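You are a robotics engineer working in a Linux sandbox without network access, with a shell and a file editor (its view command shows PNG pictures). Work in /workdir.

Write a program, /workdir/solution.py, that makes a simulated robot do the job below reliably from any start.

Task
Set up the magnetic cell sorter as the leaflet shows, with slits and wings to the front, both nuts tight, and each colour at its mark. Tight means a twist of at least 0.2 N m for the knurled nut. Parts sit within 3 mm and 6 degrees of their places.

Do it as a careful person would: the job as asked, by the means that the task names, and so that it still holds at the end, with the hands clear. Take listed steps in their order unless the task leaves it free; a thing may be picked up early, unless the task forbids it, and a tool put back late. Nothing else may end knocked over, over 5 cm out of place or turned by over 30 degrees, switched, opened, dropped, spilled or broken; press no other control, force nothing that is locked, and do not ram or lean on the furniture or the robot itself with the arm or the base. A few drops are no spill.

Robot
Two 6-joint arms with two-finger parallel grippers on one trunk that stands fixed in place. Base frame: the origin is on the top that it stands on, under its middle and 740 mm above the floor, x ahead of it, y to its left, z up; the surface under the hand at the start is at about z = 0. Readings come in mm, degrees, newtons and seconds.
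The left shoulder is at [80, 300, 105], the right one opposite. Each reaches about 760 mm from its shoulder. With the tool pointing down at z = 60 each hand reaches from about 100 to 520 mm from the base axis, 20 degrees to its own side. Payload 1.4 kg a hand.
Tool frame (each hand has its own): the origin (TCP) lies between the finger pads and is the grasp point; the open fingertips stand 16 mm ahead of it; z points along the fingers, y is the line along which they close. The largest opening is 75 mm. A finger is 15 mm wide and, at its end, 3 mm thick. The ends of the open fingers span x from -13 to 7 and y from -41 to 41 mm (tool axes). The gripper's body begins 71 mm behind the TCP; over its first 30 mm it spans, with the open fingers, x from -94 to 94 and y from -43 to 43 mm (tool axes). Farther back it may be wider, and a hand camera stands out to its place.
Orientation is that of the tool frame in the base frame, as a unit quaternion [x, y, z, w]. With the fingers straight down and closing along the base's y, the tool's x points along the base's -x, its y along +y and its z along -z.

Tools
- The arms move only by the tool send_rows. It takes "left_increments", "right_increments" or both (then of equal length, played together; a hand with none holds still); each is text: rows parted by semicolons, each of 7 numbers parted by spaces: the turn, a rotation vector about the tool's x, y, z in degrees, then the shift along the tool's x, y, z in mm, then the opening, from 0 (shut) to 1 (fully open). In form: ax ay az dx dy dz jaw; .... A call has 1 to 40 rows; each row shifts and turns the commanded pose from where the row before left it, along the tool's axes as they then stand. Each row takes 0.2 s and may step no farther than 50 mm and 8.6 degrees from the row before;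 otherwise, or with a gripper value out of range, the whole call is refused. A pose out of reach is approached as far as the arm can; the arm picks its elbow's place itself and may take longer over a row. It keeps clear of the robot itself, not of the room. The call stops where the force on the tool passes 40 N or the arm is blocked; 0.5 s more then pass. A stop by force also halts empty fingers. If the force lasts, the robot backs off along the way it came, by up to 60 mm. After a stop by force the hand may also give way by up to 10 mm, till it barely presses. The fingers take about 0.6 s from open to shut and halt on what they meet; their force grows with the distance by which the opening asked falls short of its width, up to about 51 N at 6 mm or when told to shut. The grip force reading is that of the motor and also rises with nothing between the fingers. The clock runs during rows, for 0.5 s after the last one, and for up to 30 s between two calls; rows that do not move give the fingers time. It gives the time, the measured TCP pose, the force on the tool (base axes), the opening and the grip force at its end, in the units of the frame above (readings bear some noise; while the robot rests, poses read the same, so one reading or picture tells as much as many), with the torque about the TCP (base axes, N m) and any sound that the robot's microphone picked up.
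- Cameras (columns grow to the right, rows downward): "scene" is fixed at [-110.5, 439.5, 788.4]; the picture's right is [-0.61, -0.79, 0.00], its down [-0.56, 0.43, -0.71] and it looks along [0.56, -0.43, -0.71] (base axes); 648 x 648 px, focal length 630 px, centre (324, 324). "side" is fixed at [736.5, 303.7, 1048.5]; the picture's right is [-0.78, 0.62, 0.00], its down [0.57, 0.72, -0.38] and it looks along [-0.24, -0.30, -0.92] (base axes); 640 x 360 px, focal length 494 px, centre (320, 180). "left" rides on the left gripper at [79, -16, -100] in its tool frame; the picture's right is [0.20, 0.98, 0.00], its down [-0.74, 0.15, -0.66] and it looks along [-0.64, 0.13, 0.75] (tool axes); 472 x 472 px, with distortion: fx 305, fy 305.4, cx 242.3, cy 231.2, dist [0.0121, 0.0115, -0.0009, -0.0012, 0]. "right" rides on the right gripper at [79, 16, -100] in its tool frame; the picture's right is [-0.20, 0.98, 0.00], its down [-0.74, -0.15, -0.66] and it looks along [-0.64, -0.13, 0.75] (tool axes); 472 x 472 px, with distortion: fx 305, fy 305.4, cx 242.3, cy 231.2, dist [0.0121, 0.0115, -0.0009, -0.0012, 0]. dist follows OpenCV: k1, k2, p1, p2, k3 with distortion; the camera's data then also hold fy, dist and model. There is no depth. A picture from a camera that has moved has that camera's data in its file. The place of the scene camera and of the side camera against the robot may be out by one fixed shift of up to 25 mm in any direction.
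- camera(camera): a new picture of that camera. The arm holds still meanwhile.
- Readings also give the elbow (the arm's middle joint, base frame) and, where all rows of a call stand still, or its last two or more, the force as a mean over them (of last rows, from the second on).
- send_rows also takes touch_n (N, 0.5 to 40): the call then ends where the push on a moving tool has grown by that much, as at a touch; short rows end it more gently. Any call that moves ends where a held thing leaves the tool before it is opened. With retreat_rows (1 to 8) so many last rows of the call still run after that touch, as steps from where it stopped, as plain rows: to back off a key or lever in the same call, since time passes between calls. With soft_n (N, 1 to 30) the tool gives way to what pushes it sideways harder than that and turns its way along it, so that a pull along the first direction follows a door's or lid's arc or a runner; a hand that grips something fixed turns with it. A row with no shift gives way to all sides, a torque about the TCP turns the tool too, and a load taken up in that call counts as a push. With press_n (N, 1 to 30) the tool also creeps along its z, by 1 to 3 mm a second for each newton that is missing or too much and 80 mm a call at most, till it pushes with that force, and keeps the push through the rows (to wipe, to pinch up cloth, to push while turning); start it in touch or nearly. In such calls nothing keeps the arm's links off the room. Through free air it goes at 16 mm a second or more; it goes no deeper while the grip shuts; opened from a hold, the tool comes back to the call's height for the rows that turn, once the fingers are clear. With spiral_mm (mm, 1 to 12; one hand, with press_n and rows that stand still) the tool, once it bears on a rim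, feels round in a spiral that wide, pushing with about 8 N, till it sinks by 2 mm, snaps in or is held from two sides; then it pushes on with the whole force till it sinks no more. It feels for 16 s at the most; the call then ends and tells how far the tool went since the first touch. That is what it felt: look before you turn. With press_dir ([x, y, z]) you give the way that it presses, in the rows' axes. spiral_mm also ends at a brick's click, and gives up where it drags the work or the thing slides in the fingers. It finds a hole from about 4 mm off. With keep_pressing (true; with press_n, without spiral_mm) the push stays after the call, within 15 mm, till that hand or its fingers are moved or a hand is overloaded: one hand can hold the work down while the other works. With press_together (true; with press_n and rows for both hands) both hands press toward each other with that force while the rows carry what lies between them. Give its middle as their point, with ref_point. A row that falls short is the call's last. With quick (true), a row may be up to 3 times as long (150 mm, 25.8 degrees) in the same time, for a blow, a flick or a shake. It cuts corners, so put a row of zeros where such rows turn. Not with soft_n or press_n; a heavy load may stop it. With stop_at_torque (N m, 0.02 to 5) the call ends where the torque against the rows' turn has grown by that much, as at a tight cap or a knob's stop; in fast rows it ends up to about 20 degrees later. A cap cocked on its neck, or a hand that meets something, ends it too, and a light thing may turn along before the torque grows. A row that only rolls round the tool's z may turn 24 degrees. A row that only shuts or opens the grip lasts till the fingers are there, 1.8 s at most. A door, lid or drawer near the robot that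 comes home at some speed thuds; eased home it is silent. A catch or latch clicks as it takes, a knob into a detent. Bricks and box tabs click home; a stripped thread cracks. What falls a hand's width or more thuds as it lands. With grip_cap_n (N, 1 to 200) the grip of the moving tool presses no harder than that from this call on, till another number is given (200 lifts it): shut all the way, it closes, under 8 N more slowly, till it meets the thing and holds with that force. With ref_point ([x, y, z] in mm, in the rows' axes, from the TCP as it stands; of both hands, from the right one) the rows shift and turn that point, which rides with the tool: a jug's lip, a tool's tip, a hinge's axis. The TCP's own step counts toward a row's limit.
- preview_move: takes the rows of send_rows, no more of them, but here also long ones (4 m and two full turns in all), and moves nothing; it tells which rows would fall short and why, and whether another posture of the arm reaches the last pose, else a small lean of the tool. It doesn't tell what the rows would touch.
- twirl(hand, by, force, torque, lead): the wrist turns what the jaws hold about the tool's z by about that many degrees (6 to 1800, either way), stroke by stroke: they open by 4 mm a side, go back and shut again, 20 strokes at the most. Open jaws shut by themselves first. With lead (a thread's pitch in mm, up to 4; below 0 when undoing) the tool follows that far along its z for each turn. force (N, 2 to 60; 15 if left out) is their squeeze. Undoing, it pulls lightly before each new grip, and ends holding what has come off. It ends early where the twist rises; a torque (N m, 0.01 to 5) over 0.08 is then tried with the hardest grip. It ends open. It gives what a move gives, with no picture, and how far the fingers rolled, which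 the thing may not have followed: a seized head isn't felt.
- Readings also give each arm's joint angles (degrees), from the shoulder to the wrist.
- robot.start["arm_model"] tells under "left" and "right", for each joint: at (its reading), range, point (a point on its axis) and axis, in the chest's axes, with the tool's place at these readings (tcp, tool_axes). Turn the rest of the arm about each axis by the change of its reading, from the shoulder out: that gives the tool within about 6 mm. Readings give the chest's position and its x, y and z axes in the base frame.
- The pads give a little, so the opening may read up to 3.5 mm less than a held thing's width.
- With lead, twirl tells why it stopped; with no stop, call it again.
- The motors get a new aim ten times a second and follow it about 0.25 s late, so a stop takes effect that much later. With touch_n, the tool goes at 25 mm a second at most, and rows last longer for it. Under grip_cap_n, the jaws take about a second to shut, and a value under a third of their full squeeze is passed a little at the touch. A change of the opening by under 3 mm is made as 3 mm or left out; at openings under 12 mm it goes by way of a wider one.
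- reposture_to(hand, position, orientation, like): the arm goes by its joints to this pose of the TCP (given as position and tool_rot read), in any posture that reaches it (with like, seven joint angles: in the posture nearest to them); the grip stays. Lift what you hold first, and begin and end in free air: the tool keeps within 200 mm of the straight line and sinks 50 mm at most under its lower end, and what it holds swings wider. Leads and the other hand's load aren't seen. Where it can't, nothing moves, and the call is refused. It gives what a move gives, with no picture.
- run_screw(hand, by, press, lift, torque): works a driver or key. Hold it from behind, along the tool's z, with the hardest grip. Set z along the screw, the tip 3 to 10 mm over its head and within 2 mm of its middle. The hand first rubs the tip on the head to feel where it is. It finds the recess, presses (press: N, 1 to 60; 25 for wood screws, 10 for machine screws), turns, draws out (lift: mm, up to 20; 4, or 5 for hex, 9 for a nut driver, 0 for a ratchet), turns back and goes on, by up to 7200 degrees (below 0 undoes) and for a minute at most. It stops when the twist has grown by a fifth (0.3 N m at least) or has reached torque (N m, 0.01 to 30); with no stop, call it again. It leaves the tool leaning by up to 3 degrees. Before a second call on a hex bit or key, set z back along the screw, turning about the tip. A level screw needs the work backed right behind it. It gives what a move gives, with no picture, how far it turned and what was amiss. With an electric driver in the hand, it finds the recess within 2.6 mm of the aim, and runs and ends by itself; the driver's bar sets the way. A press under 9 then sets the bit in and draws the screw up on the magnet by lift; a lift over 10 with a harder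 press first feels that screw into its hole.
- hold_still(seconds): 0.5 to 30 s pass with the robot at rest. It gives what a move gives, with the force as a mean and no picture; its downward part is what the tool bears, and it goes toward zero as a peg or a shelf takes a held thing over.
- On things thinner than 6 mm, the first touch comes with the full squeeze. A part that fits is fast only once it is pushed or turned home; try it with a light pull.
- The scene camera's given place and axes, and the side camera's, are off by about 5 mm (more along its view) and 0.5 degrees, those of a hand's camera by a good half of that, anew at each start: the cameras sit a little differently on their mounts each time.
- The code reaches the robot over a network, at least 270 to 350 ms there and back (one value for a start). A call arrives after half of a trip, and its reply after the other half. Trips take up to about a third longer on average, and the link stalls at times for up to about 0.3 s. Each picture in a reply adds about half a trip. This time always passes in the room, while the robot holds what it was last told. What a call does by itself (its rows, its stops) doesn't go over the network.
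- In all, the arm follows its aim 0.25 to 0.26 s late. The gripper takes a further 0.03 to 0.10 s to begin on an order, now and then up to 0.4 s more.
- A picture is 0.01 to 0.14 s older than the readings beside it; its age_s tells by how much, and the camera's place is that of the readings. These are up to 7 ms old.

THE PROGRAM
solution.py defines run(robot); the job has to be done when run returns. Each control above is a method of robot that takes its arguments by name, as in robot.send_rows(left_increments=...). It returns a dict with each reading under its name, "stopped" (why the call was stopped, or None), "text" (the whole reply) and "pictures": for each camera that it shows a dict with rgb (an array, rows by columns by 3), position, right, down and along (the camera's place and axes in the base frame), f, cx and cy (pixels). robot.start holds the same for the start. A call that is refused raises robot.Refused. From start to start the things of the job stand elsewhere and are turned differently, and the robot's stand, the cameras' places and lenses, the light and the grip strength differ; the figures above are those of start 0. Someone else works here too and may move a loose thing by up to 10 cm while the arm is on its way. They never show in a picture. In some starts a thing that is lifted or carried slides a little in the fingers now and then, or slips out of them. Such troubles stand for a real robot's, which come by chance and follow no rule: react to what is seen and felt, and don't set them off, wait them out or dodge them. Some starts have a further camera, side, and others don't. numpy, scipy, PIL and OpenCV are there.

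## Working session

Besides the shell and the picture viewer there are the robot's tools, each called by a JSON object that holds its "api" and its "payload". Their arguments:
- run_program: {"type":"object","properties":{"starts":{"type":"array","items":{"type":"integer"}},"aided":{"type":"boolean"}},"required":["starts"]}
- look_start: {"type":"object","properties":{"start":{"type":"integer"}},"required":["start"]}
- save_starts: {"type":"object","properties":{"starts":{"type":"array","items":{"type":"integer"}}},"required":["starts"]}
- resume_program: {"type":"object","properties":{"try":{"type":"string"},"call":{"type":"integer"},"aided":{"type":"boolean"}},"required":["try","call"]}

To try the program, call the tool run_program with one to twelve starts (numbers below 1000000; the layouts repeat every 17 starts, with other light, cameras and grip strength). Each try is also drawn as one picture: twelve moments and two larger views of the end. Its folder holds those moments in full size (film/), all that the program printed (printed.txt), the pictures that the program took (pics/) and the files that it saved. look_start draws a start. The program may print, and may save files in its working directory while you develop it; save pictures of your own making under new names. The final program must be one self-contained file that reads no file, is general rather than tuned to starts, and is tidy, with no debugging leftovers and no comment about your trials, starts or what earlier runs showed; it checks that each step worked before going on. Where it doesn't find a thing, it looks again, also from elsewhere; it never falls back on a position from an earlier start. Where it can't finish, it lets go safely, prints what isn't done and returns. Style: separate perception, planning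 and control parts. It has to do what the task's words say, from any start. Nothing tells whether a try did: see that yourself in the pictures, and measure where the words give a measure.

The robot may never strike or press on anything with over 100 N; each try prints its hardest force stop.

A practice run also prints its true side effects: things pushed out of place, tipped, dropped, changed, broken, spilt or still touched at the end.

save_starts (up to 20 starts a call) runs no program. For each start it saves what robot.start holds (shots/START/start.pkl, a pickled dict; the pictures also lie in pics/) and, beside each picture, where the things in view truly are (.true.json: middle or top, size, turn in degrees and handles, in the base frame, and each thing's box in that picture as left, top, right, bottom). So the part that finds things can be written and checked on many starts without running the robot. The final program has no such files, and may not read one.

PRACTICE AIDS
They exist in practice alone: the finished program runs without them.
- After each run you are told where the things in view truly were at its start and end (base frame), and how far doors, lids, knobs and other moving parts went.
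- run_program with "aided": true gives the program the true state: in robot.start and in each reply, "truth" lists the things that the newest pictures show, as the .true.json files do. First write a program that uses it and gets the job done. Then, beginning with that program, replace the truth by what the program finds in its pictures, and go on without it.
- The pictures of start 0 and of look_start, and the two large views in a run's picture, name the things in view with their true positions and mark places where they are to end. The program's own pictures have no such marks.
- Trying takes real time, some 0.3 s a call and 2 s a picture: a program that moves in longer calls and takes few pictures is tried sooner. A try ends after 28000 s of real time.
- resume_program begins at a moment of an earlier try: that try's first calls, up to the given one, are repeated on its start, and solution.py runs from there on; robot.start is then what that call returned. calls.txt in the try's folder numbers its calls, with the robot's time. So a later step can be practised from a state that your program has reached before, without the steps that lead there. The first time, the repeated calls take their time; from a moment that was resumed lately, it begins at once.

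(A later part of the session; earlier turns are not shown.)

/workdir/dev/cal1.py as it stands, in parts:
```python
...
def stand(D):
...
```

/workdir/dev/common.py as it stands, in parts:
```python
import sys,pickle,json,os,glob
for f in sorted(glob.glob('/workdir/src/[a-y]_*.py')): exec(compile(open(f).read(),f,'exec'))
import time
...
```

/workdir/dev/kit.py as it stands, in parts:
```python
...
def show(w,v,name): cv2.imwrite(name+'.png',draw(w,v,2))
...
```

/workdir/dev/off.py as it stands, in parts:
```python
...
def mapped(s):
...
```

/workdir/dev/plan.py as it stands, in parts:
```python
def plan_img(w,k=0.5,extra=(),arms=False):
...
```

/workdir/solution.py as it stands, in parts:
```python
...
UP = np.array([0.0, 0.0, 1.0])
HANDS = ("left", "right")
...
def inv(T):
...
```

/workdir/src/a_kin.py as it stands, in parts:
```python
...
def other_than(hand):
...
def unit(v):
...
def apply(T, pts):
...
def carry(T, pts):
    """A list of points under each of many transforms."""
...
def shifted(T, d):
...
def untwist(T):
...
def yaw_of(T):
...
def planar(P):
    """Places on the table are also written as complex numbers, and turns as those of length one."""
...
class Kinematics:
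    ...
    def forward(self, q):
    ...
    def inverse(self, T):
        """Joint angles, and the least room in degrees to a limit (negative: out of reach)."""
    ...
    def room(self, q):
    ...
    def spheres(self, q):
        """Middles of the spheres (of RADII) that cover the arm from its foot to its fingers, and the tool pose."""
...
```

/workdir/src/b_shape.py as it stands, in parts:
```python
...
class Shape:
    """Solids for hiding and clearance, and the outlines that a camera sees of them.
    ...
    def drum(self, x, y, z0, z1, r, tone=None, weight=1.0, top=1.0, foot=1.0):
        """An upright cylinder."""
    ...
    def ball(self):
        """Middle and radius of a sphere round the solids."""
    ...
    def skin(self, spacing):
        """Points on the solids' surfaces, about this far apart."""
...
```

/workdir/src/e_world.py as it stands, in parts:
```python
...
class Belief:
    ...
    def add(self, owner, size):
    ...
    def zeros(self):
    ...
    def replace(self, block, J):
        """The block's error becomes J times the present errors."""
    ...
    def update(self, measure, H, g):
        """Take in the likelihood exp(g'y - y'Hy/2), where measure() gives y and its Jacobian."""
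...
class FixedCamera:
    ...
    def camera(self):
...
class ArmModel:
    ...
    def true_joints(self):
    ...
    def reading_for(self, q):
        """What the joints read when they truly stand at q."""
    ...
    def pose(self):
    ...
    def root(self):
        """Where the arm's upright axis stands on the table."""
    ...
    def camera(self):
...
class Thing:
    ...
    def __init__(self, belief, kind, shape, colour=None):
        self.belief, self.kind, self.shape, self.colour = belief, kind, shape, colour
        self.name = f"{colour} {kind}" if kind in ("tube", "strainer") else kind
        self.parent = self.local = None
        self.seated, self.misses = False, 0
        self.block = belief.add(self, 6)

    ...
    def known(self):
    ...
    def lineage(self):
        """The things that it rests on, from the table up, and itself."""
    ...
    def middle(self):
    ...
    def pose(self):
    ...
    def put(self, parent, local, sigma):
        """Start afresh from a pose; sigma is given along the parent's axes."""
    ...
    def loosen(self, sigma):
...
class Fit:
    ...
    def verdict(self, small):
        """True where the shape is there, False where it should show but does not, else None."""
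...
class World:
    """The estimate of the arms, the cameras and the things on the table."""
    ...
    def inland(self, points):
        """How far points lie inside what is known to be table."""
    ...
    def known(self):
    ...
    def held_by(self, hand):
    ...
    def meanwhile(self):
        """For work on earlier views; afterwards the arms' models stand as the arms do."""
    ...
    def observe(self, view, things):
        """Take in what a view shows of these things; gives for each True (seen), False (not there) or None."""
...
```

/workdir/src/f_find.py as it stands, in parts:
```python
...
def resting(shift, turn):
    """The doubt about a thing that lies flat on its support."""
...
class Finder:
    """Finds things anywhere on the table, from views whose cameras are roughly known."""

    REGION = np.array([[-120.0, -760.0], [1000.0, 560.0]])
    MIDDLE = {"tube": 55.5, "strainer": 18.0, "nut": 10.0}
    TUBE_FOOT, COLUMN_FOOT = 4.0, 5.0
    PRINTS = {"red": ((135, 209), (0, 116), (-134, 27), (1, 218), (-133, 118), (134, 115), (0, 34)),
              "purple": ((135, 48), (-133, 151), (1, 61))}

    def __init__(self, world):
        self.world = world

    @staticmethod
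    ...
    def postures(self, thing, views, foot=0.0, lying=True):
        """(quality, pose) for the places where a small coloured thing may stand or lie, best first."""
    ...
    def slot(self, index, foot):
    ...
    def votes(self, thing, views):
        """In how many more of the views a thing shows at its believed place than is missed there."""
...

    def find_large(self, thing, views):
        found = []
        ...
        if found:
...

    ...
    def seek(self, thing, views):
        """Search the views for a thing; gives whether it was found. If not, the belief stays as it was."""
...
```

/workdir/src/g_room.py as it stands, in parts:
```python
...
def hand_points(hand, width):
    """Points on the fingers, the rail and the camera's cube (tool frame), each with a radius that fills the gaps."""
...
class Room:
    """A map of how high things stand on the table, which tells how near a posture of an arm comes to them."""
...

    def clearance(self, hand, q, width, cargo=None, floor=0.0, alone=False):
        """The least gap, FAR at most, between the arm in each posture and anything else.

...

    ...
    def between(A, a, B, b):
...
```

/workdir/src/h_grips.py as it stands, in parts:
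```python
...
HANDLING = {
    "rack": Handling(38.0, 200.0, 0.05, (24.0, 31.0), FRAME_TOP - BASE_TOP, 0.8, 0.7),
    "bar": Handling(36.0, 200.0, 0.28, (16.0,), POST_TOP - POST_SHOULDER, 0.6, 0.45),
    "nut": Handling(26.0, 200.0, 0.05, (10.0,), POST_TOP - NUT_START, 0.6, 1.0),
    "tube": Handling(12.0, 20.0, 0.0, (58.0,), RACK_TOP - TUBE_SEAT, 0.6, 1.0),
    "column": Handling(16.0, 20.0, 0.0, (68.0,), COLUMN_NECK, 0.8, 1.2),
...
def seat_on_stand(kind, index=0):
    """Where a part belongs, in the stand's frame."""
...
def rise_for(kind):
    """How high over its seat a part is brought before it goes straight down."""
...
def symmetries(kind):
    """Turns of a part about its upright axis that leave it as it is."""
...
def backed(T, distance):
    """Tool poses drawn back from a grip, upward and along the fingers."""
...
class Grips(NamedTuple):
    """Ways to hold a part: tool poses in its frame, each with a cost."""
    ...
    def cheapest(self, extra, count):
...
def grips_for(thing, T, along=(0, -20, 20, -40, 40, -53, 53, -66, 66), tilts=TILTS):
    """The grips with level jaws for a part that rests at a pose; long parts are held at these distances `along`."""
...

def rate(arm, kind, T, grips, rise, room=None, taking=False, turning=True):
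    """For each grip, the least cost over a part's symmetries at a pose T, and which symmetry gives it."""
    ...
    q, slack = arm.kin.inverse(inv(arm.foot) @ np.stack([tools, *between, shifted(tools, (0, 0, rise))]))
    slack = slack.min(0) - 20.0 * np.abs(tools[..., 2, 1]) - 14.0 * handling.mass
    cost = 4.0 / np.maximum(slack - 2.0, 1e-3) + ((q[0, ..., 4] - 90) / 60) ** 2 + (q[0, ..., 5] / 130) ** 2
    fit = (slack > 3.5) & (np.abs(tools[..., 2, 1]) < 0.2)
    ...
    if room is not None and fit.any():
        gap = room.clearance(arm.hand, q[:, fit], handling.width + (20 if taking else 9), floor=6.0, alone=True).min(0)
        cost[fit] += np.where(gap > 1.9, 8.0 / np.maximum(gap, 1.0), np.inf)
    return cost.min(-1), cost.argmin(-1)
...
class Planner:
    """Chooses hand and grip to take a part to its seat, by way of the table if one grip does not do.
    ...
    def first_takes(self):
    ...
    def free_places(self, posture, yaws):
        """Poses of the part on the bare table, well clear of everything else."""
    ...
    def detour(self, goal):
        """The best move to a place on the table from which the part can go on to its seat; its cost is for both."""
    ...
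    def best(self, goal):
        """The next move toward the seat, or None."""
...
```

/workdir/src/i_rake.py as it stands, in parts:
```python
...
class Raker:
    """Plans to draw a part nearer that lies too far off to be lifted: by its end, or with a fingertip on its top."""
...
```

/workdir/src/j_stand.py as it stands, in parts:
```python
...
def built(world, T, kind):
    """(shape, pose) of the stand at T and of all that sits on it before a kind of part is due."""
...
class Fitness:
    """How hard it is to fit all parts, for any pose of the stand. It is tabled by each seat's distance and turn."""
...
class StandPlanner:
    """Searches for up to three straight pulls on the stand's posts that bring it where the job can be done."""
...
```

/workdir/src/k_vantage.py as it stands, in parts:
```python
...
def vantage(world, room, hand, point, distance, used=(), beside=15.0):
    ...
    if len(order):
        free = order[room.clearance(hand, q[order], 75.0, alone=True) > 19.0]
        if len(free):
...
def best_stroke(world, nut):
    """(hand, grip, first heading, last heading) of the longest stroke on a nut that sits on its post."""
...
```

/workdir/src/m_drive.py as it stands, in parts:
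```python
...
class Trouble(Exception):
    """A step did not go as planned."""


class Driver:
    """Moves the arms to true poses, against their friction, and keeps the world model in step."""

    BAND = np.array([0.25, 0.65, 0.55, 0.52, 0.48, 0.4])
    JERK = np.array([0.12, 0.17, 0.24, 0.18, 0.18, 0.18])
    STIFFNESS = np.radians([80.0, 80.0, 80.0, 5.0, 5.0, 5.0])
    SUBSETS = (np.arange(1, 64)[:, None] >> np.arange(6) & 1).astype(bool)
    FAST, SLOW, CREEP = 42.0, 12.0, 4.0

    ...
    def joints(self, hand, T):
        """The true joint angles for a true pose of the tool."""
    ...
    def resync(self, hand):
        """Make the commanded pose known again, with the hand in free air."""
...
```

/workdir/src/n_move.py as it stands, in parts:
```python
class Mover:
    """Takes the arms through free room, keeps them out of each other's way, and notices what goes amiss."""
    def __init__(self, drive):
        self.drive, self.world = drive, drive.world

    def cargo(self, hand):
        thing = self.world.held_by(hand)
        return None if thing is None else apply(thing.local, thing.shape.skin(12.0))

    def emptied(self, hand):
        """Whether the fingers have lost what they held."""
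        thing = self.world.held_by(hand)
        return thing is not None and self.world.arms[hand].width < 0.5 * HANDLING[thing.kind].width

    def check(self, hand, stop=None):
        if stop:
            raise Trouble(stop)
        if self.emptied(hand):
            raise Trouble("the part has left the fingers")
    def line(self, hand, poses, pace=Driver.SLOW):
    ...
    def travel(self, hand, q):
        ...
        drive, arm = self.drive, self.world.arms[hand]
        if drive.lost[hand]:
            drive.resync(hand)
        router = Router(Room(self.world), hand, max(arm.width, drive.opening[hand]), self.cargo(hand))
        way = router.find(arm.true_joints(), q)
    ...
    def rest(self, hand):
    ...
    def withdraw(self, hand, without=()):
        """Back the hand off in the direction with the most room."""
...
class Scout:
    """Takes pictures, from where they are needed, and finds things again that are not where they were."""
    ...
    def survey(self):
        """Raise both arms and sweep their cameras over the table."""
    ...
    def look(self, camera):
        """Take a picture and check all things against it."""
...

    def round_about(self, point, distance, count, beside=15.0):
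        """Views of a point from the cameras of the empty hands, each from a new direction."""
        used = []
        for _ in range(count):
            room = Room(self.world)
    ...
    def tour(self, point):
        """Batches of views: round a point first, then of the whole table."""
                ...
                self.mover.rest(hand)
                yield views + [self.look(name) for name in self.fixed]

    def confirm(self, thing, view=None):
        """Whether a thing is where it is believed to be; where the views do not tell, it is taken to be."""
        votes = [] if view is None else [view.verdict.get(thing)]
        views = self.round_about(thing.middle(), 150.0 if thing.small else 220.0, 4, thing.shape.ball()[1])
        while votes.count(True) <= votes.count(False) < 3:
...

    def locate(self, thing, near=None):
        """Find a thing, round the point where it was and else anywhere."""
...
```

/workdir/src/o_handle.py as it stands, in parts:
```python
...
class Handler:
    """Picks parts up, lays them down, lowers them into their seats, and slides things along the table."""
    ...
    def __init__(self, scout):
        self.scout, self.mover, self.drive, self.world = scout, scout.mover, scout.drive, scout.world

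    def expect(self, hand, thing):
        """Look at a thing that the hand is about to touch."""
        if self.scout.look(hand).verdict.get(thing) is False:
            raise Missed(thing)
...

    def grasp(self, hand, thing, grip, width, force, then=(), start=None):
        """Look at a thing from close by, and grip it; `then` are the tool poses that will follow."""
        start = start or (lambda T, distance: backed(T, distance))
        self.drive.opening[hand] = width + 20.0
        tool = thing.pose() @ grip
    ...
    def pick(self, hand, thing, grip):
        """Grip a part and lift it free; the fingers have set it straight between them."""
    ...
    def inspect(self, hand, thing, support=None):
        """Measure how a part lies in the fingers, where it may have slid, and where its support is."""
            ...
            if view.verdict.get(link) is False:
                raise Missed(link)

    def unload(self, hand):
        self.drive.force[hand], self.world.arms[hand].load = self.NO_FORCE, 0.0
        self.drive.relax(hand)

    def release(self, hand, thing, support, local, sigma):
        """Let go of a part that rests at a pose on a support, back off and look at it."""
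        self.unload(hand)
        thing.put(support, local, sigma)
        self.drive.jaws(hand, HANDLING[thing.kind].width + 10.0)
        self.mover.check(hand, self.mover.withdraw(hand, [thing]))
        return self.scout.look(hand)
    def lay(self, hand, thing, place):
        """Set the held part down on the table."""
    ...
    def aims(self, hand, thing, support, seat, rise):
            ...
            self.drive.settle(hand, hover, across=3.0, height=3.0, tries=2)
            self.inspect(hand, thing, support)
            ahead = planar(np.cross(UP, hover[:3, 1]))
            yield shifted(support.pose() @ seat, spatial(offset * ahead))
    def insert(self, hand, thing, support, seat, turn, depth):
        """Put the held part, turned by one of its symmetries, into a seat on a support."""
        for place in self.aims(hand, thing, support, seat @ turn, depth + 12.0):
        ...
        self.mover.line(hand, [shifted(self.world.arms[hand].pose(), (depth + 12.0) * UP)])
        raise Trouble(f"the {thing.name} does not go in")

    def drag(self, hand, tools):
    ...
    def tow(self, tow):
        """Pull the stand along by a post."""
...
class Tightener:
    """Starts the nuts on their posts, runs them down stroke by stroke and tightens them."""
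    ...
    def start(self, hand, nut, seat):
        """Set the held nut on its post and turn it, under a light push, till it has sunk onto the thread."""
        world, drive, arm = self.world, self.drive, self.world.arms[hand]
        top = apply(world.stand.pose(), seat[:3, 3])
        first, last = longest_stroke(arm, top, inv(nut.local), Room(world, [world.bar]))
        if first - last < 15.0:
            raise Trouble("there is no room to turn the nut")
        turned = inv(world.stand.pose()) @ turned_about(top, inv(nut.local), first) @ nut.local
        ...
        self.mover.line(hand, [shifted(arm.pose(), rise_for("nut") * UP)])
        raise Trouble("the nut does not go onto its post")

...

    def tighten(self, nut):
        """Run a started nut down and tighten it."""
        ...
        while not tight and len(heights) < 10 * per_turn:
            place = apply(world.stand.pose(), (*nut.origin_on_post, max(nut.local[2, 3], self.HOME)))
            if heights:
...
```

```bash
cd /workdir; python - <<'EOF'
def sub(f,a,b,n=1):
    p='/workdir/src/'+f;s=open(p).read();assert s.count(a)>=1,(f,a);open(p,'w').write(s.replace(a,b) if n==0 else s.replace(a,b,n))
sub('m_drive.py','''    """A step did not go as planned."""

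''','''    """A step did not go as planned."""


class Missed(Trouble):
    """A thing is not where it was believed to be."""

    def __init__(self, thing):
        super().__init__(f"the {thing.name} is not where it was expected")
        self.thing = thing

''')
sub('e_world.py','self.parent = self.local = None','self.parent = self.local = self.origin = None')
sub('o_handle.py','def tighten(self, nut):','def tighten(self, nut, seat):')
sub('o_handle.py','(*nut.origin_on_post,','(*seat[:2, 3],')
sub('o_handle.py','''        start = start or (lambda T, distance: backed(T, distance))
''','')
sub('o_handle.py','then=(), start=None):','then=(), start=backed):')
sub('o_handle.py','''            self.inspect(hand, thing, support)
            ahead''','''            view = self.inspect(hand, thing, support)
            if attempt == 1:
                self.second_opinion(hand, thing, view)
            ahead''')
sub('o_handle.py','''                raise Missed(link)

''','''                raise Missed(link)
        return view

    def second_opinion(self, hand, thing, view):
        """Have the other hand's camera look from the side at the held part and what lies under it."""
        thing.loosen(self.SLID)
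        self.world.observe(view, [thing])
        foot = thing.pose()[:3, 3]
        for _ in self.scout.round_about(foot, 200.0, 1, thing.shape.ball()[1], [unit(foot - view.T[:3, 3])]):
            self.mover.rest(other_than(hand))

''')
sub('h_grips.py','taking=False, turning=True):','taking=False, turning=True, grace=0.0):')
sub('h_grips.py','- 14.0 * handling.mass\n','- 14.0 * handling.mass + grace\n')
sub('h_grips.py','floor=6.0, alone=True).min(0)\n','floor=6.0, alone=True).min(0) + grace\n')
sub('k_vantage.py','room.clearance(hand, q[order], 75.0, alone=True) > 19.0','room.clearance(hand, q[order], 75.0, alone=world.held_by(other_than(hand)) is None) > 19.0')
sub('n_move.py','''    def round_about(self, point, distance, count, beside=15.0):
        """Views of a point from the cameras of the empty hands, each from a new direction."""
        used = []
''','''    def round_about(self, point, distance, count, beside=15.0, used=()):
        """Views of a point from the cameras of the empty hands, each from a new direction."""
        used = list(used)
''')
sub('n_move.py','''        self.drive, self.world = drive, drive.world

    def cargo''','''        self.drive, self.world, self.busy = drive, drive.world, None

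    def cargo''')
sub('n_move.py','''        if drive.lost[hand]:
            drive.resync(hand)
        router''','''        self.busy = hand
        if drive.lost[hand]:
            drive.resync(hand)
        router''')
sub('n_move.py','''                yield views + [self.look(name) for name in self.fixed]
''','''                yield views + [self.look(name) for name in self.fixed]
        spots = np.mgrid[120:760:160, -640:560:160, 20:21].reshape(3, -1).T.astype(float)
        spots = spots[self.world.inland(spots) > -60.0]
        for first in range(0, len(spots), 4):
            yield [view for spot in spots[first:first + 4] for view in self.round_about(spot, 260.0, 1)]
''')
s=open('/workdir/src/n_move.py').read()
s=s[:s.index('    def locate(')]+'''    def locate(self, thing, near=None, guesses=()):
        """Find a thing: where it is believed to be, at guessed (support, pose) pairs, round there, and else anywhere."""
        views, finder = [], self.finder
        for batch in self.tour(thing.middle() if thing.known else near):
            views += batch
            with self.world.meanwhile():
                for support in thing.lineage()[:-1]:
                    if finder.votes(support, views) < 0:
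                        finder.seek(support, views)
                if finder.recognise(thing, views, guesses) or finder.seek(thing, views):
                    thing.misses = 0
                    return True
        return False
'''
open('/workdir/src/n_move.py','w').write(s)
sub('f_find.py','''    def find_large(self, thing, views):''','''    def recognise(self, thing, views, guesses):
        """Whether a thing shows where it is believed to be or, if it is lost, at one of these (support, pose) pairs."""
        if thing.known:
            return self.votes(thing, views) > 0
        for support, local in guesses:
            thing.put(support, local, resting(1.0, 1.5))
            if self.votes(thing, views) > 0:
                return True
        thing.parent = thing.local = None
        return False

    def find_large(self, thing, views):''')
EOF
cat > src/p_job.py <<'EOF'


# ------------------------------------------------------------------ the job

SUPPORTS = {"tube": "rack", "column": "bar", "strainer": "column"}


class Job:
    """Takes the leaflet's steps in their order; each action is chosen afresh from what is known of the table."""

    MOST_STEPS, MOST_TROUBLES = 160, 8

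    def __init__(self, robot):
        self.world = World(robot.start)
        self.drive = Driver(robot, self.world)
        self.mover = Mover(self.drive)
        self.scout = Scout(self.mover)
        self.handler = Handler(self.scout)
        self.tightener = Tightener(self.handler)
        self.filled, self.tight, self.refused = {}, set(), set()
        self.fitness, self.arranged_for, self.checked = None, None, False

    # -- what is done, and what is next

    def open_slots(self):
        """The (kind, index) of the seats that are not done; of one kind, those farthest from the arms come first."""
        def distance(slot):
            place = planar(apply(self.world.stand.pose(), seat_on_stand(*slot)[:3, 3]))
            return min(abs(place - arm.root()) for arm in self.world.arms.values())

        slots = [(kind, i) for kind in ORDER for i in range(SEATS[kind])]
        slots = [s for s in slots if not self.occupant(s) or (s[0] == "nut" and self.occupant(s) not in self.tight)]
        return sorted(slots, key=lambda s: (ORDER.index(s[0]), -distance(s) if self.world.stand.known else 0))

    def occupant(self, slot):
        thing = self.filled.get(slot)
        return thing if thing is not None and thing.seated else None

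    def seat(self, slot):
        """The support of a slot, and the seat's pose on it."""
        kind, index = slot
        if kind not in SUPPORTS:
            return self.world.stand, seat_on_stand(*slot)
        below = SUPPORTS[kind], index if kind == "strainer" else 0
        return self.filled[below], inv(seat_on_stand(*below)) @ seat_on_stand(*slot)

    def suits(self, thing, slot):
        return thing.kind == slot[0] and not thing.seated and thing.colour in (None, self.world.stand.shape.order[slot[1]])

    def loose(self):
        return [t for t in self.world.known() if t.kind in ORDER and t.parent is None]

    def note_seated(self, thing, slot):
        self.filled = {s: t for s, t in self.filled.items() if t is not thing}
        self.filled[slot], thing.seated, thing.misses = thing, True, 0
        self.tight.discard(thing)

    # -- making room

    def rake(self, thing):
        pull = Raker(self.world, thing).best()
        if pull:
            print(f"Drawing the {thing.name} nearer.")
            self.handler.rake(thing, pull)
            self.find(thing)
        return pull is not None

    def set_aside(self, part, reserved, stand_at):
        """Move a loose part out of the reserved places, to where it can be taken when its turn comes."""
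        world = self.world
        gone = [t for t in self.loose() if ORDER.index(t.kind) < ORDER.index(part.kind)]
        later = Room(world, [part, world.stand, *gone], built(world, stand_at, part.kind))
        index = world.stand.shape.order.index(part.colour) if part.colour else 0
        planner = Planner(world, part, reserved=reserved, later=later)
        move = planner.first_takes and planner.detour(stand_at @ seat_on_stand(part.kind, index))
        if not move:
            return not planner.first_takes and self.rake(part)
        print(f"Setting the {part.name} aside.")
        self.handler.pick(move.hand, part, move.grip)
        self.handler.lay(move.hand, part, move.goal)
        return True

    def arrange(self):
        """One action toward having all parts within reach and the stand where all its seats are; False if none is needed."""
        world = self.world
        for part in self.loose():
            if not Planner(world, part, [world.stand, *self.loose()]).first_takes and self.rake(part):
                return True
        self.fitness = self.fitness or Fitness(world)
        shift = StandPlanner(world, self.fitness, {}).best()
        reserved = [(world.stand.shape, T) for tow in shift.tows for T in tow.track]
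        if any(self.set_aside(part, reserved, shift.goal) for part in shift.in_the_way):
            return True
        if not shift.tows or not Room(world, [world.stand]).lets_pass(world.stand.shape, shift.tows[0].track):
            return False
        print("Moving the stand.")
        self.handler.tow(shift.tows[0])
        self.find(world.stand)
        return True

    def unblock(self, thing, goal):
        """Move what keeps a part from being taken to its seat, or draw the part nearer."""
        world = self.world
        if thing.parent is None and not Planner(world, thing).first_takes and self.rake(thing):
            return True
        ends = np.array([thing.middle(), goal[:3, 3]])
        near = sorted((t for t in self.loose() if t is not thing), key=lambda t: t.shape.distance(apply(inv(t.pose()), ends)).min())
        for count in range(1, min(len(near), 4) + 1):
            planner = Planner(world, thing, near[:count])
            if planner.best(goal) or (not planner.first_takes and Raker(world, thing, planner.table).best()):
                zone = Shape()
                zone.drum(0, 0, 0, 1.0, 110.0)
                reserved = [(zone, pose(p=point * (1, 1, 0))) for point in (*ends, near[count - 1].middle())]
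                return any(self.set_aside(part, reserved, world.stand.pose()) for part in near[count - 1::-1])
        return False

    # -- fitting parts

    def fetch(self, slot):
        """Take a part for a slot; where one grip does not do, lay it down to be taken again."""
        support, seat = self.seat(slot)
        goal, parts = support.pose() @ seat, [t for t in self.world.known() if self.suits(t, slot)]
        moves = [(Planner(self.world, part).best(goal), part) for part in parts]
        move, part = min(((m, p) for m, p in moves if m), key=lambda r: r[0].cost, default=(None, None))
        if move is None:
            if not any(self.unblock(part, goal) for part in parts):
                raise Trouble(f"no {slot[0]} can be brought to its seat")
            return
        print(f"Taking the {part.name}." if move.final else f"Laying the {part.name} down for another grip.")
        self.handler.pick(move.hand, part, move.grip)
        if not move.final:
            self.handler.lay(move.hand, part, move.goal)

    def deliver(self, hand, thing, slot):
        """Put the held part into its seat or, where that cannot be done from this grip, back."""
        support, seat = self.seat(slot)
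        cost, turn = rate(self.world.arms[hand], thing.kind, support.pose() @ seat, Grips(inv(thing.local)[None], np.zeros(1)),
                          rise_for(thing.kind), Room(self.world), grace=3.0)
        if not self.suits(thing, slot) or not np.isfinite(cost[0]) or thing in self.refused:
            self.refused.discard(thing)
            print(f"Putting the {thing.name} back.")
            return self.handler.put_back(hand, thing)
        if thing.kind == "nut":
            view = self.tightener.start(hand, thing, seat)
        else:
            view = self.handler.insert(hand, thing, support, seat, symmetries(thing.kind)[turn[0]], HANDLING[thing.kind].depth)
        if view is None:
            self.refused.add(thing)
            raise Trouble(f"the {thing.name} does not go into its seat")
        self.note_seated(thing, slot)
        if not self.scout.confirm(thing, view):
            raise Missed(thing)

    def check(self):
        """Look the sorter over from several sides; what does not show in its seat is marked to be looked for."""
        views = list(self.scout.round_about(apply(self.world.stand.pose(), (0.0, 0.0, 110.0)), 240.0, 3, 100.0))
        for thing in self.filled.values():
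            verdicts = [view.verdict.get(thing) for view in views]
            thing.misses = 3 if verdicts.count(False) > verdicts.count(True) else 0
        self.checked = True

    # -- when things go wrong

    def find(self, thing, near=None, guesses=()):
        if not self.scout.locate(thing, near, guesses):
            thing.misses = -3
            print(f"The {thing.name} does not show.")

    def let_go_of(self, hand, thing):
        """A part has slipped out: it may have fallen back to where it came from, or into its seat."""
        near, slots = thing.middle() * (1, 1, 0) + 15.0 * UP, [s for s in self.open_slots()[:1] if self.suits(thing, s)]
        seats = [self.seat(slot) for slot in slots]
        thing.parent = thing.local = None
        self.handler.unload(hand)
        self.free(hand)
        self.find(thing, near, [thing.origin, *seats])
        if seats and thing.parent is seats[0][0]:
            self.note_seated(thing, slots[0])

    def free(self, hand):
        """Take a hand back into free air, with its fingers open unless they hold a part."""
        arm = self.world.arms[hand]
        if self.world.held_by(hand):
            up = [T for T in (shifted(arm.pose(), z * UP) for z in (50.0, 25.0)) if arm.kin.room(self.drive.joints(hand, T)) > 1.0]
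            self.drive.line(hand, up[:1] or [arm.pose()])
            return
        self.handler.unload(hand)
        if self.drive.opening[hand] == 0.0:
            self.drive.jaws(hand, arm.width + 14.0)
        self.mover.withdraw(hand)

    def recover(self, trouble):
        print(f"Trouble: {trouble}.")
        for hand in HANDS:
            if self.mover.emptied(hand):
                self.let_go_of(hand, self.world.held_by(hand))
                return
        if self.mover.busy:
            self.free(self.mover.busy)
        suspect = trouble.thing if isinstance(trouble, Missed) else self.handler.touched
        if suspect is not None and not suspect.held:
            self.find(suspect)

    # -- the whole

    def step(self):
        """Do the next thing that the job needs; False when nothing is left."""
        world = self.world
        for thing in world.things:
            if (thing.misses >= 2 + thing.seated and not thing.held) or (not thing.known and thing.misses >= 0):
                self.find(thing)
        slots = self.open_slots()
        if not slots:
            done = self.checked
            if not done:
                self.check()
            return not done
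        if not world.stand.known:
            raise Trouble("the stand does not show")
        self.checked, slot = False, slots[0]
        holding = [hand for hand in HANDS if world.held_by(hand)]
        if holding:
            self.deliver(holding[0], world.held_by(holding[0]), slot)
        elif self.occupant(slot):
            print("Tightening the nut.")
            self.tightener.tighten(self.occupant(slot), seat_on_stand(*slot))
            self.tight.add(self.occupant(slot))
        elif not any(t.seated for t in world.things) and not self.is_arranged():
            self.arranged_for = None if self.arrange() else world.stand.pose()
        else:
            self.fetch(slot)
        return True

    def is_arranged(self):
        return self.arranged_for is not None and np.abs(untwist(inv(self.arranged_for) @ self.world.stand.pose())).max() < 8.0

    def work(self):
        troubles, trouble, left = 0, None, None
        for _ in range(self.MOST_STEPS):
            try:
                if trouble is not None:
                    self.recover(trouble)
                trouble = None
                if not self.step():
                    return
            except (Trouble, self.drive.robot.Refused) as error:
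                trouble, count = error, len(self.open_slots())
                troubles, left = troubles + 1 if count == left else 1, count
                if troubles > self.MOST_TROUBLES:
                    print(f"Giving up: {error}.")
                    return

    def finish(self):
        """Put down what is held, take both hands clear, and tell what is not done."""
        for hand in HANDS:
            for action in (lambda: self.world.held_by(hand) and self.handler.put_back(hand, self.world.held_by(hand)),
                           lambda: self.mover.rest(hand)):
                try:
                    action()
                except (Trouble, self.drive.robot.Refused) as error:
                    print(f"Trouble: {error}.")
        left = [f"{kind} {index + 1}" for kind, index in self.open_slots()]
        print("Not done: " + ", ".join(left) + "." if left else "The sorter is set up.")


def run(robot):
    job = Job(robot)
    job.scout.survey()
    job.work()
    job.finish()
EOF
python - <<'EOF'
def sub(f,a,b,n=1):
    p='/workdir/src/'+f;s=open(p).read();assert s.count(a)>=1,(f,a);open(p,'w').write(s.replace(a,b) if n==0 else s.replace(a,b,n))
sub('o_handle.py','''        self.scout, self.mover, self.drive, self.world = scout, scout.mover, scout.drive, scout.world
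''','''        self.scout, self.mover, self.drive, self.world = scout, scout.mover, scout.drive, scout.world
        self.touched = None
''')
sub('o_handle.py','''        if self.scout.look(hand).verdict.get(thing) is False:''','''        self.touched = thing
        if self.scout.look(hand).verdict.get(thing) is False:''')
sub('o_handle.py','''        """Put the held part, turned by one of its symmetries, into a seat on a support."""''','''        """Put the held part, turned by one of its symmetries, into a seat; gives a view of it there, or None."""''')
sub('o_handle.py','''        raise Trouble(f"the {thing.name} does not go in")
''','''        return None

    def put_back(self, hand, thing):
        """Return the held part to where it was taken from."""
        support, local = thing.origin
        if support is None:
            return self.lay(hand, thing, local)
        depth = apply(inv(local), support.shape.corners)[:, 2].max()
        if self.insert(hand, thing, support, local, np.eye(4), depth) is None:
            raise Trouble(f"the {thing.name} does not go back")
''')
sub('o_handle.py','''        raise Trouble("the nut does not go onto its post")''','''        return None''')
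sub('o_handle.py','''            raise Trouble("there is no room to turn the nut")''','''            return None''')
sub('o_handle.py','''till it has sunk onto the thread."""''','''till it has sunk onto the thread.

        Gives a view of it there, or None.
        """''')
sub('g_room.py','''    def clearance(self, hand''','''    def lets_pass(self, shape, track):
        """Whether a shape that slides along a track comes no nearer to the things than it starts, or than 4 mm."""
        gaps = self.gaps(carry(track, shape.skin(10.0) * (1, 1, 0)))
        return bool((gaps >= min(gaps[0], 4.0)).all())

    def clearance(self, hand''')
EOF
cat > dev/dry.py <<'EOF'
"""kinematic dry run of the job logic on mapped layouts: python dev/dry.py 0 1 2"""
exec(open('/workdir/dev/off.py').read())
class FakeRobot:
    class Refused(Exception): pass
class FakeDriver(Driver):
    def __init__(s,w):
        s.world,s.robot=w,FakeRobot();s.lost={h:False for h in HANDS};s.opening={h:75. for h in HANDS};s.force={};s.sag={h:np.zeros(6) for h in HANDS}
        s.reply={h+'_torque':(0,0,.6) for h in HANDS};s.aim={h:np.eye(4) for h in HANDS};s.time=0;s.minroom=99
    def follow(s,h,corners,pace=42,**k):
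        a=s.world.arms[h];C=np.vstack([a.true_joints(),corners]);s.time+=1.2+.2*np.linalg.norm(np.diff(a.kin.forward(C)[:,:3,3],axis=0),axis=1).sum()/pace
        r=a.kin.room(C[1:]).min()
        if r<0: print('   !! room %.1f'%r)
        a.q=a.reading_for(C[-1]);a.q=a.q+C[-1]-a.true_joints()
        if not s.world.held_by(h) and s.opening[h]>0: a.width=s.opening[h]
    def learn_sag(s,h): pass
    def settle(s,*a,**k): s.time+=3;return True
    def relax(s,h): s.time+=1
    def jaws(s,h,o,f=None): s.opening[h]=o;s.world.arms[h].width=o;s.time+=2;return o
def fake_look(s,cam):
    v=type('V',(),{})();v.verdict={t:True for t in s.world.things};v.T=s.world.cameras[cam].camera()[0];s.drive.time+=.5;return v
def fake_shut(s,h,width,force): s.drive.opening[h]=0;s.world.arms[h].width=width
def fake_locate(s,t,near=None,guesses=()): n=len(next(s.tour(t.middle())));return True
_swing=Tightener.swing
def fake_swing(s,h,place,grip,a,b,pace=42):
    _swing(s,h,place,grip,a,b,pace);n=s.handler.touched
    if n.parent is s.world.stand and b<a: n.local=shifted(n.local,-UP*(a-b)/360*1.25)
_tight=Tightener.tighten
def fake_tighten(s,n,seat):
    b=best_stroke(s.world,n);print('   stroke',b[0],b[2]-b[3],'tilt %.0f'%np.degrees(np.arccos(-b[1][2,2])));_tight(s,n,seat)
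_pick=Handler.pick
def fake_pick(s,h,t,g):
    T=t.pose()@g;print('   ',h,t.middle()[:2].round(),'tilt %.0f'%np.degrees(np.arccos(-T[2,2])));_pick(s,h,t,g)
Scout.look,Handler.shut,Scout.locate,Tightener.swing,Tightener.tighten,Handler.pick=fake_look,fake_shut,fake_locate,fake_swing,fake_tighten,fake_pick
def dry(s,w=None):
    w=w or mapped(s)
    for t in w.things: t.origin=None
    for a in w.arms.values(): a.width=75.
    job=Job.__new__(Job);W,D=World,Driver
    globals().update(World=lambda st:w,Driver=type('D',(),dict(__new__=lambda c,r,w:FakeDriver(w),SLOW=12.,CREEP=4.,FAST=42.)))
    job.__init__(type('R',(),dict(start=None))());globals().update(World=W,Driver=D)
    ims=[plan_img(w)];t0=time.time();_f=job.fetch
    def fetch(slot):
        if len(ims)==1: ims.append(plan_img(w))
        _f(slot)
    job.fetch=fetch;job.work();job.finish();print('== layout',s,'robot time %.0f'%job.drive.time,'cpu %.0f'%(time.time()-t0));return ims
if __name__=='__main__':
    for s in sys.argv[1:]:
        ims=dry(int(s));cv2.imwrite(f'/tmp/dry{s}.png',np.hstack(ims))
EOF
OMP_NUM_THREADS=1 timeout 500 python dev/dry.py 0 2>&1 | tail -70
```

```text
Drawing the rack nearer.
Drawing the nut nearer.
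Drawing the yellow strainer nearer.
Taking the rack.
    left [598. 114.] tilt 30
Taking the yellow tube.
    left [219. 103.] tilt 35
Taking the blue tube.
    left [131. 116.] tilt 25
Taking the orange tube.
    left [262.  97.] tilt 44
Taking the green tube.
    left [175. 109.] tilt 8
Trouble: no bar can be brought to its seat.
Trouble: no bar can be brought to its seat.
Trouble: no bar can be brought to its seat.
   !! room -0.8
Trouble: no bar can be brought to its seat.
Trouble: no bar can be brought to its seat.
   !! room -0.8
Trouble: no bar can be brought to its seat.
Trouble: no bar can be brought to its seat.
   !! room -0.8
Trouble: no bar can be brought to its seat.
Giving up: no bar can be brought to its seat.
Not done: bar 1, nut 2, nut 1, column 4, column 3, column 2, column 1, strainer 4, strainer 3, strainer 2, strainer 1.
== layout 0 robot time 308 cpu 17
```

```bash
cd /workdir; cat > /tmp/b.py <<'EOF'
import sys;sys.argv=['x']
__name__='m'
exec(open('/workdir/dev/dry.py').read())
w=mapped(0)
y=w.strainers[3];print(y.pose(),y.middle())
g=grips_for(y,y.pose())
for h,a in w.arms.items():
    c,t=rate(a,'strainer',y.pose(),g,30,None,True);print(h,c.round(1))
    c,t=rate(a,'strainer',y.pose(),g,30,Room(w),True);print(h,c.round(1))
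_b=StandPlanner.best
def best(s):
    r=_b(s);print('shift',r.score,len(r.tows),r.goal[:2,3],yaw_of(r.goal),[t.name for t in r.in_the_way]);return r
StandPlanner.best=best
Job.MOST_TROUBLES=0
ims=dry(0,w);cv2.imwrite('/tmp/d.png',np.hstack(ims))
p=Planner(w,w.bar);print({h:(len(g[0].cost),g[0].cost.min()) for h,g in p.first_takes.items()})
goal=w.stand.pose()@seat_on_stand('bar');G=grips_for(w.bar,np.eye(4))
for h,a in w.arms.items(): print(h,np.sort(rate(a,'bar',goal,G,54,p.later)[0])[:5],np.sort(rate(a,'bar',goal,G,54)[0])[:5])
print(len(p.free_places(*p.postures()[0])))
EOF
OMP_NUM_THREADS=1 python /tmp/b.py 2>&1 | tail -50
```

```text
[[   0.      0.8    -0.6    83.42]
 [   0.     -0.6    -0.8  -162.15]
 [  -1.      0.     -0.     10.81]
 [   0.      0.      0.      1.  ]] [  75.02 -173.35   10.8 ]
left [inf inf inf inf inf inf 0.6 0.3 0.3 0.3 0.3 0.3 0.4 0.4 0.5 inf inf inf inf inf inf inf inf inf inf inf inf inf inf inf]
left [inf inf inf inf inf inf inf inf inf inf inf inf inf 3.1 inf inf inf inf inf inf inf inf inf inf inf inf inf inf inf inf]
right [inf inf 1.4 1.2 inf inf inf inf inf inf inf inf inf inf inf 0.7 0.5 0.4 0.3 0.2 0.2 0.2 0.3 0.4 0.5 0.6 0.8 1.1 1.3 1.6]
right [inf inf inf inf inf inf inf inf inf inf inf inf inf inf inf inf inf inf inf inf inf inf inf inf inf inf inf inf inf inf]
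Drawing the rack nearer.
Drawing the nut nearer.
Drawing the yellow strainer nearer.
shift 13.252044441312613 0 [434.1  129.37] -72.5232158612513 []
Taking the rack.
    left [598. 114.] tilt 30
Taking the yellow tube.
    left [219. 103.] tilt 35
Taking the blue tube.
    left [131. 116.] tilt 25
Taking the orange tube.
    left [262.  97.] tilt 44
Taking the green tube.
    left [175. 109.] tilt 8
Giving up: no bar can be brought to its seat.
Not done: bar 1, nut 2, nut 1, column 4, column 3, column 2, column 1, strainer 4, strainer 3, strainer 2, strainer 1.
== layout 0 robot time 245 cpu 10
{'left': (6, np.float64(6.136322820980594))}
left [1.09 1.11 1.11 1.14 1.16] [0.52 0.53 0.54 0.55 0.56]
right [inf inf inf inf inf] [inf inf inf inf inf]
392
```

View /tmp/d.png

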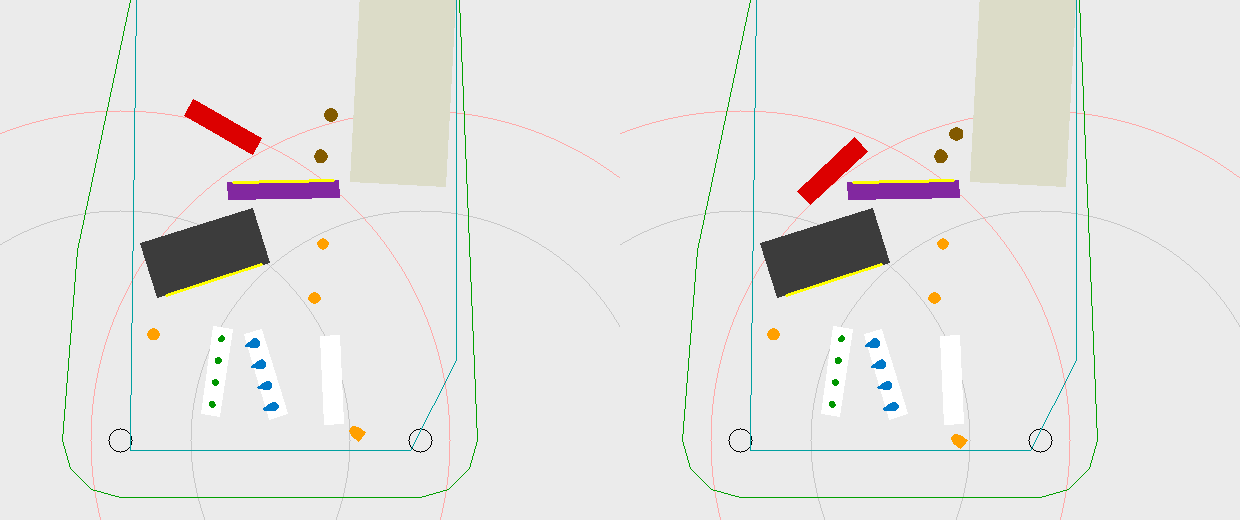

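```bash
cd /workdir; cat > /tmp/b.py <<'EOF'
import sys;sys.argv=['x']
__name__='m'
exec(open('/workdir/dev/dry.py').read())
w=mapped(0)
y=w.strainers[3];R=Room(w)
g=grips_for(y,y.pose())
for h,a in w.arms.items():
  for k,G in enumerate(g.poses):
    T=y.pose()@G;q,sl=a.kin.inverse(inv(a.foot)@np.array([T,backed(T,55),shifted(T,30*UP)]))
    if sl.min()>3:
        balls,TT=a.kin.spheres(q);balls=apply(a.foot,balls);pts,gi=hand_points(h,42);P=carry(a.foot@TT,pts);r=a.kin.RADII;o=w.arms[other_than(h)];th=apply(o.foot,o.kin.spheres(o.true_joints())[0])[:2]
        print(h,k,q[0].round(),'hand %.1f limb %.1f floor %.1f other %.1f own %.1f fence %.1f'%(R.gaps(P,gi).min(),R.gaps(balls[:,2:17],r[2:17],slice(5,None)).min(),P[...,2].min(),R.between(balls,r,th,r[:2]).min(),R.between(balls[:,13:],r[13:],balls[:,:6],r[:6]).min(),22-((balls[...,:2]@R.fence[:,:2].T+R.fence[:,2]).max(-1)+r).max()))
p=Planner(w,w.bar,[w.rack]+w.tubes);goal=w.stand.pose()@seat_on_stand('bar');posture,yaws=p.postures()[0]
places,grips=p.free_places(posture,yaws),grips_for(w.bar,posture)
for hand,(some,_) in p.first_takes.items():
    c=(rate(w.arms[hand],'bar',places,some,30)[0]+some.cost).min(-1);print(hand,np.isfinite(c).sum(),some.poses[:,0,3].round(),np.degrees(np.arccos(-some.poses[:,2,2])).round())
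a=w.arms['left'];some=grips.cheapest(2*rate(a,'bar',goal,grips,54,p.later)[0],20)[0];print(some.poses[:,0,3].round(),np.degrees(np.arccos(-some.poses[:,2,2])).round(),some.poses[:,0,0].round())
c2=(rate(a,'bar',places,some,30)[0]+some.cost).min(-1);print(np.isfinite(c2).sum(),np.isfinite(c+c2).sum());print(p.best(goal))
im=plan_img(w,extra=[(w.bar.shape,T,(255,0,255)) for T in places[::3]]);cv2.imwrite('/tmp/d.png',im)
EOF
OMP_NUM_THREADS=1 python /tmp/b.py 2>&1 | tail -50
```

```text
left 7 [ 89.  46.  63.  59.  80. -37.] hand -0.6 limb -18.0 floor 2.4 other -13.2 own 171.4 fence 64.1
left 8 [ 88.  42.  71.  51.  77. -37.] hand 0.5 limb -18.0 floor 2.4 other -6.6 own 190.4 fence 68.8
left 9 [ 87.  38.  78.  44.  74. -37.] hand 1.6 limb -6.0 floor 2.4 other 0.3 own 208.3 fence 73.6
left 10 [ 85.  34.  85.  37.  70. -37.] hand 2.7 limb -6.0 floor 2.4 other 7.3 own 225.1 fence 78.4
left 11 [ 84.  32.  91.  30.  66. -37.] hand 3.0 limb 6.0 floor 2.4 other 14.6 own 231.3 fence 83.2
left 12 [ 83.  29.  97.  22.  63. -36.] hand 3.0 limb 6.0 floor 2.4 other 21.8 own 232.4 fence 87.9
left 13 [ 82.  28. 102.  16.  60. -36.] hand 3.0 limb 18.0 floor 2.4 other 27.5 own 233.1 fence 90.9
left 14 [ 81.  27. 105.  11.  58. -35.] hand -1.0 limb 18.0 floor 2.4 other 31.8 own 233.5 fence 91.2
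right 2 [157. -45. 165.  66. 117. -74.] hand -2.1 limb 20.0 floor 2.5 other 399.9 own -70.7 fence -38.7
right 3 [139. -52. 163.  67. 109. -94.] hand -1.7 limb 20.0 floor 2.5 other 383.9 own -63.0 fence -44.1
right 16 [ 68.  19. 126.  70.  81.  12.] hand -5.6 limb -54.9 floor 2.5 other 225.8 own 30.1 fence 90.6
right 17 [ 69.  11. 130.  66.  82.  14.] hand 2.3 limb -29.0 floor 2.5 other 237.8 own 28.9 fence 90.3
right 18 [ 71.   2. 135.  62.  83.  16.] hand 0.6 limb -5.5 floor 2.5 other 250.1 own 23.2 fence 87.8
right 19 [ 73.  -9. 140.  58.  86.  19.] hand 0.0 limb 20.0 floor 2.5 other 268.4 own 9.7 fence 45.0
right 20 [ 76. -20. 146.  54.  89.  23.] hand 0.0 limb 20.0 floor 2.5 other 291.0 own 0.9 fence -4.5
right 21 [ 80. -30. 150.  53.  93.  27.] hand 0.0 limb 20.0 floor 2.5 other 311.8 own -1.5 fence -41.1
right 22 [ 85. -38. 153.  52.  97.  31.] hand 0.0 limb 20.0 floor 2.4 other 331.3 own -6.3 fence -67.4
right 23 [ 90. -44. 155.  52. 101.  35.] hand 0.0 limb 20.0 floor 2.4 other 345.7 own -11.4 fence -83.6
right 24 [ 95. -49. 157.  53. 106.  39.] hand 0.0 limb 20.0 floor 2.4 other 357.1 own -15.2 fence -96.3
right 25 [102. -54. 159.  54. 111.  45.] hand 0.0 limb 20.0 floor 2.4 other 363.9 own -17.5 fence -104.0
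right 26 [111. -57. 161.  56. 118.  52.] hand 1.5 limb 20.0 floor 2.4 other 370.7 own -19.7 fence -105.7
right 27 [121. -59. 162.  59. 126.  62.] hand 1.1 limb 20.0 floor 2.4 other 377.5 own -24.6 fence -94.4
right 28 [130. -58. 163.  62. 132.  72.] hand 0.8 limb 20.0 floor 2.4 other 382.8 own -27.9 fence -74.8
left 85 [44. 57. 56. 70. 69. 68.] [47. 47. 44. 47. 44. 28.]
[ -3.  -2.  -3.  -3. -23. -22. -23.  -4. -23.  -2.  18. -22.  17.  17. -24.  16. -42. -43.  18.  38.] [35. 30. 40. 44. 35. 30. 40. 47. 44. 25. 30. 25. 44. 35. 47. 47. 30. 35. 25. 30.] [-1. -1. -1. -1. -1. -1. -1. -1. -1. -1. -1. -1. -1. -1. -1. -1. -1. -1. -1. -1.]
76 1
None
```

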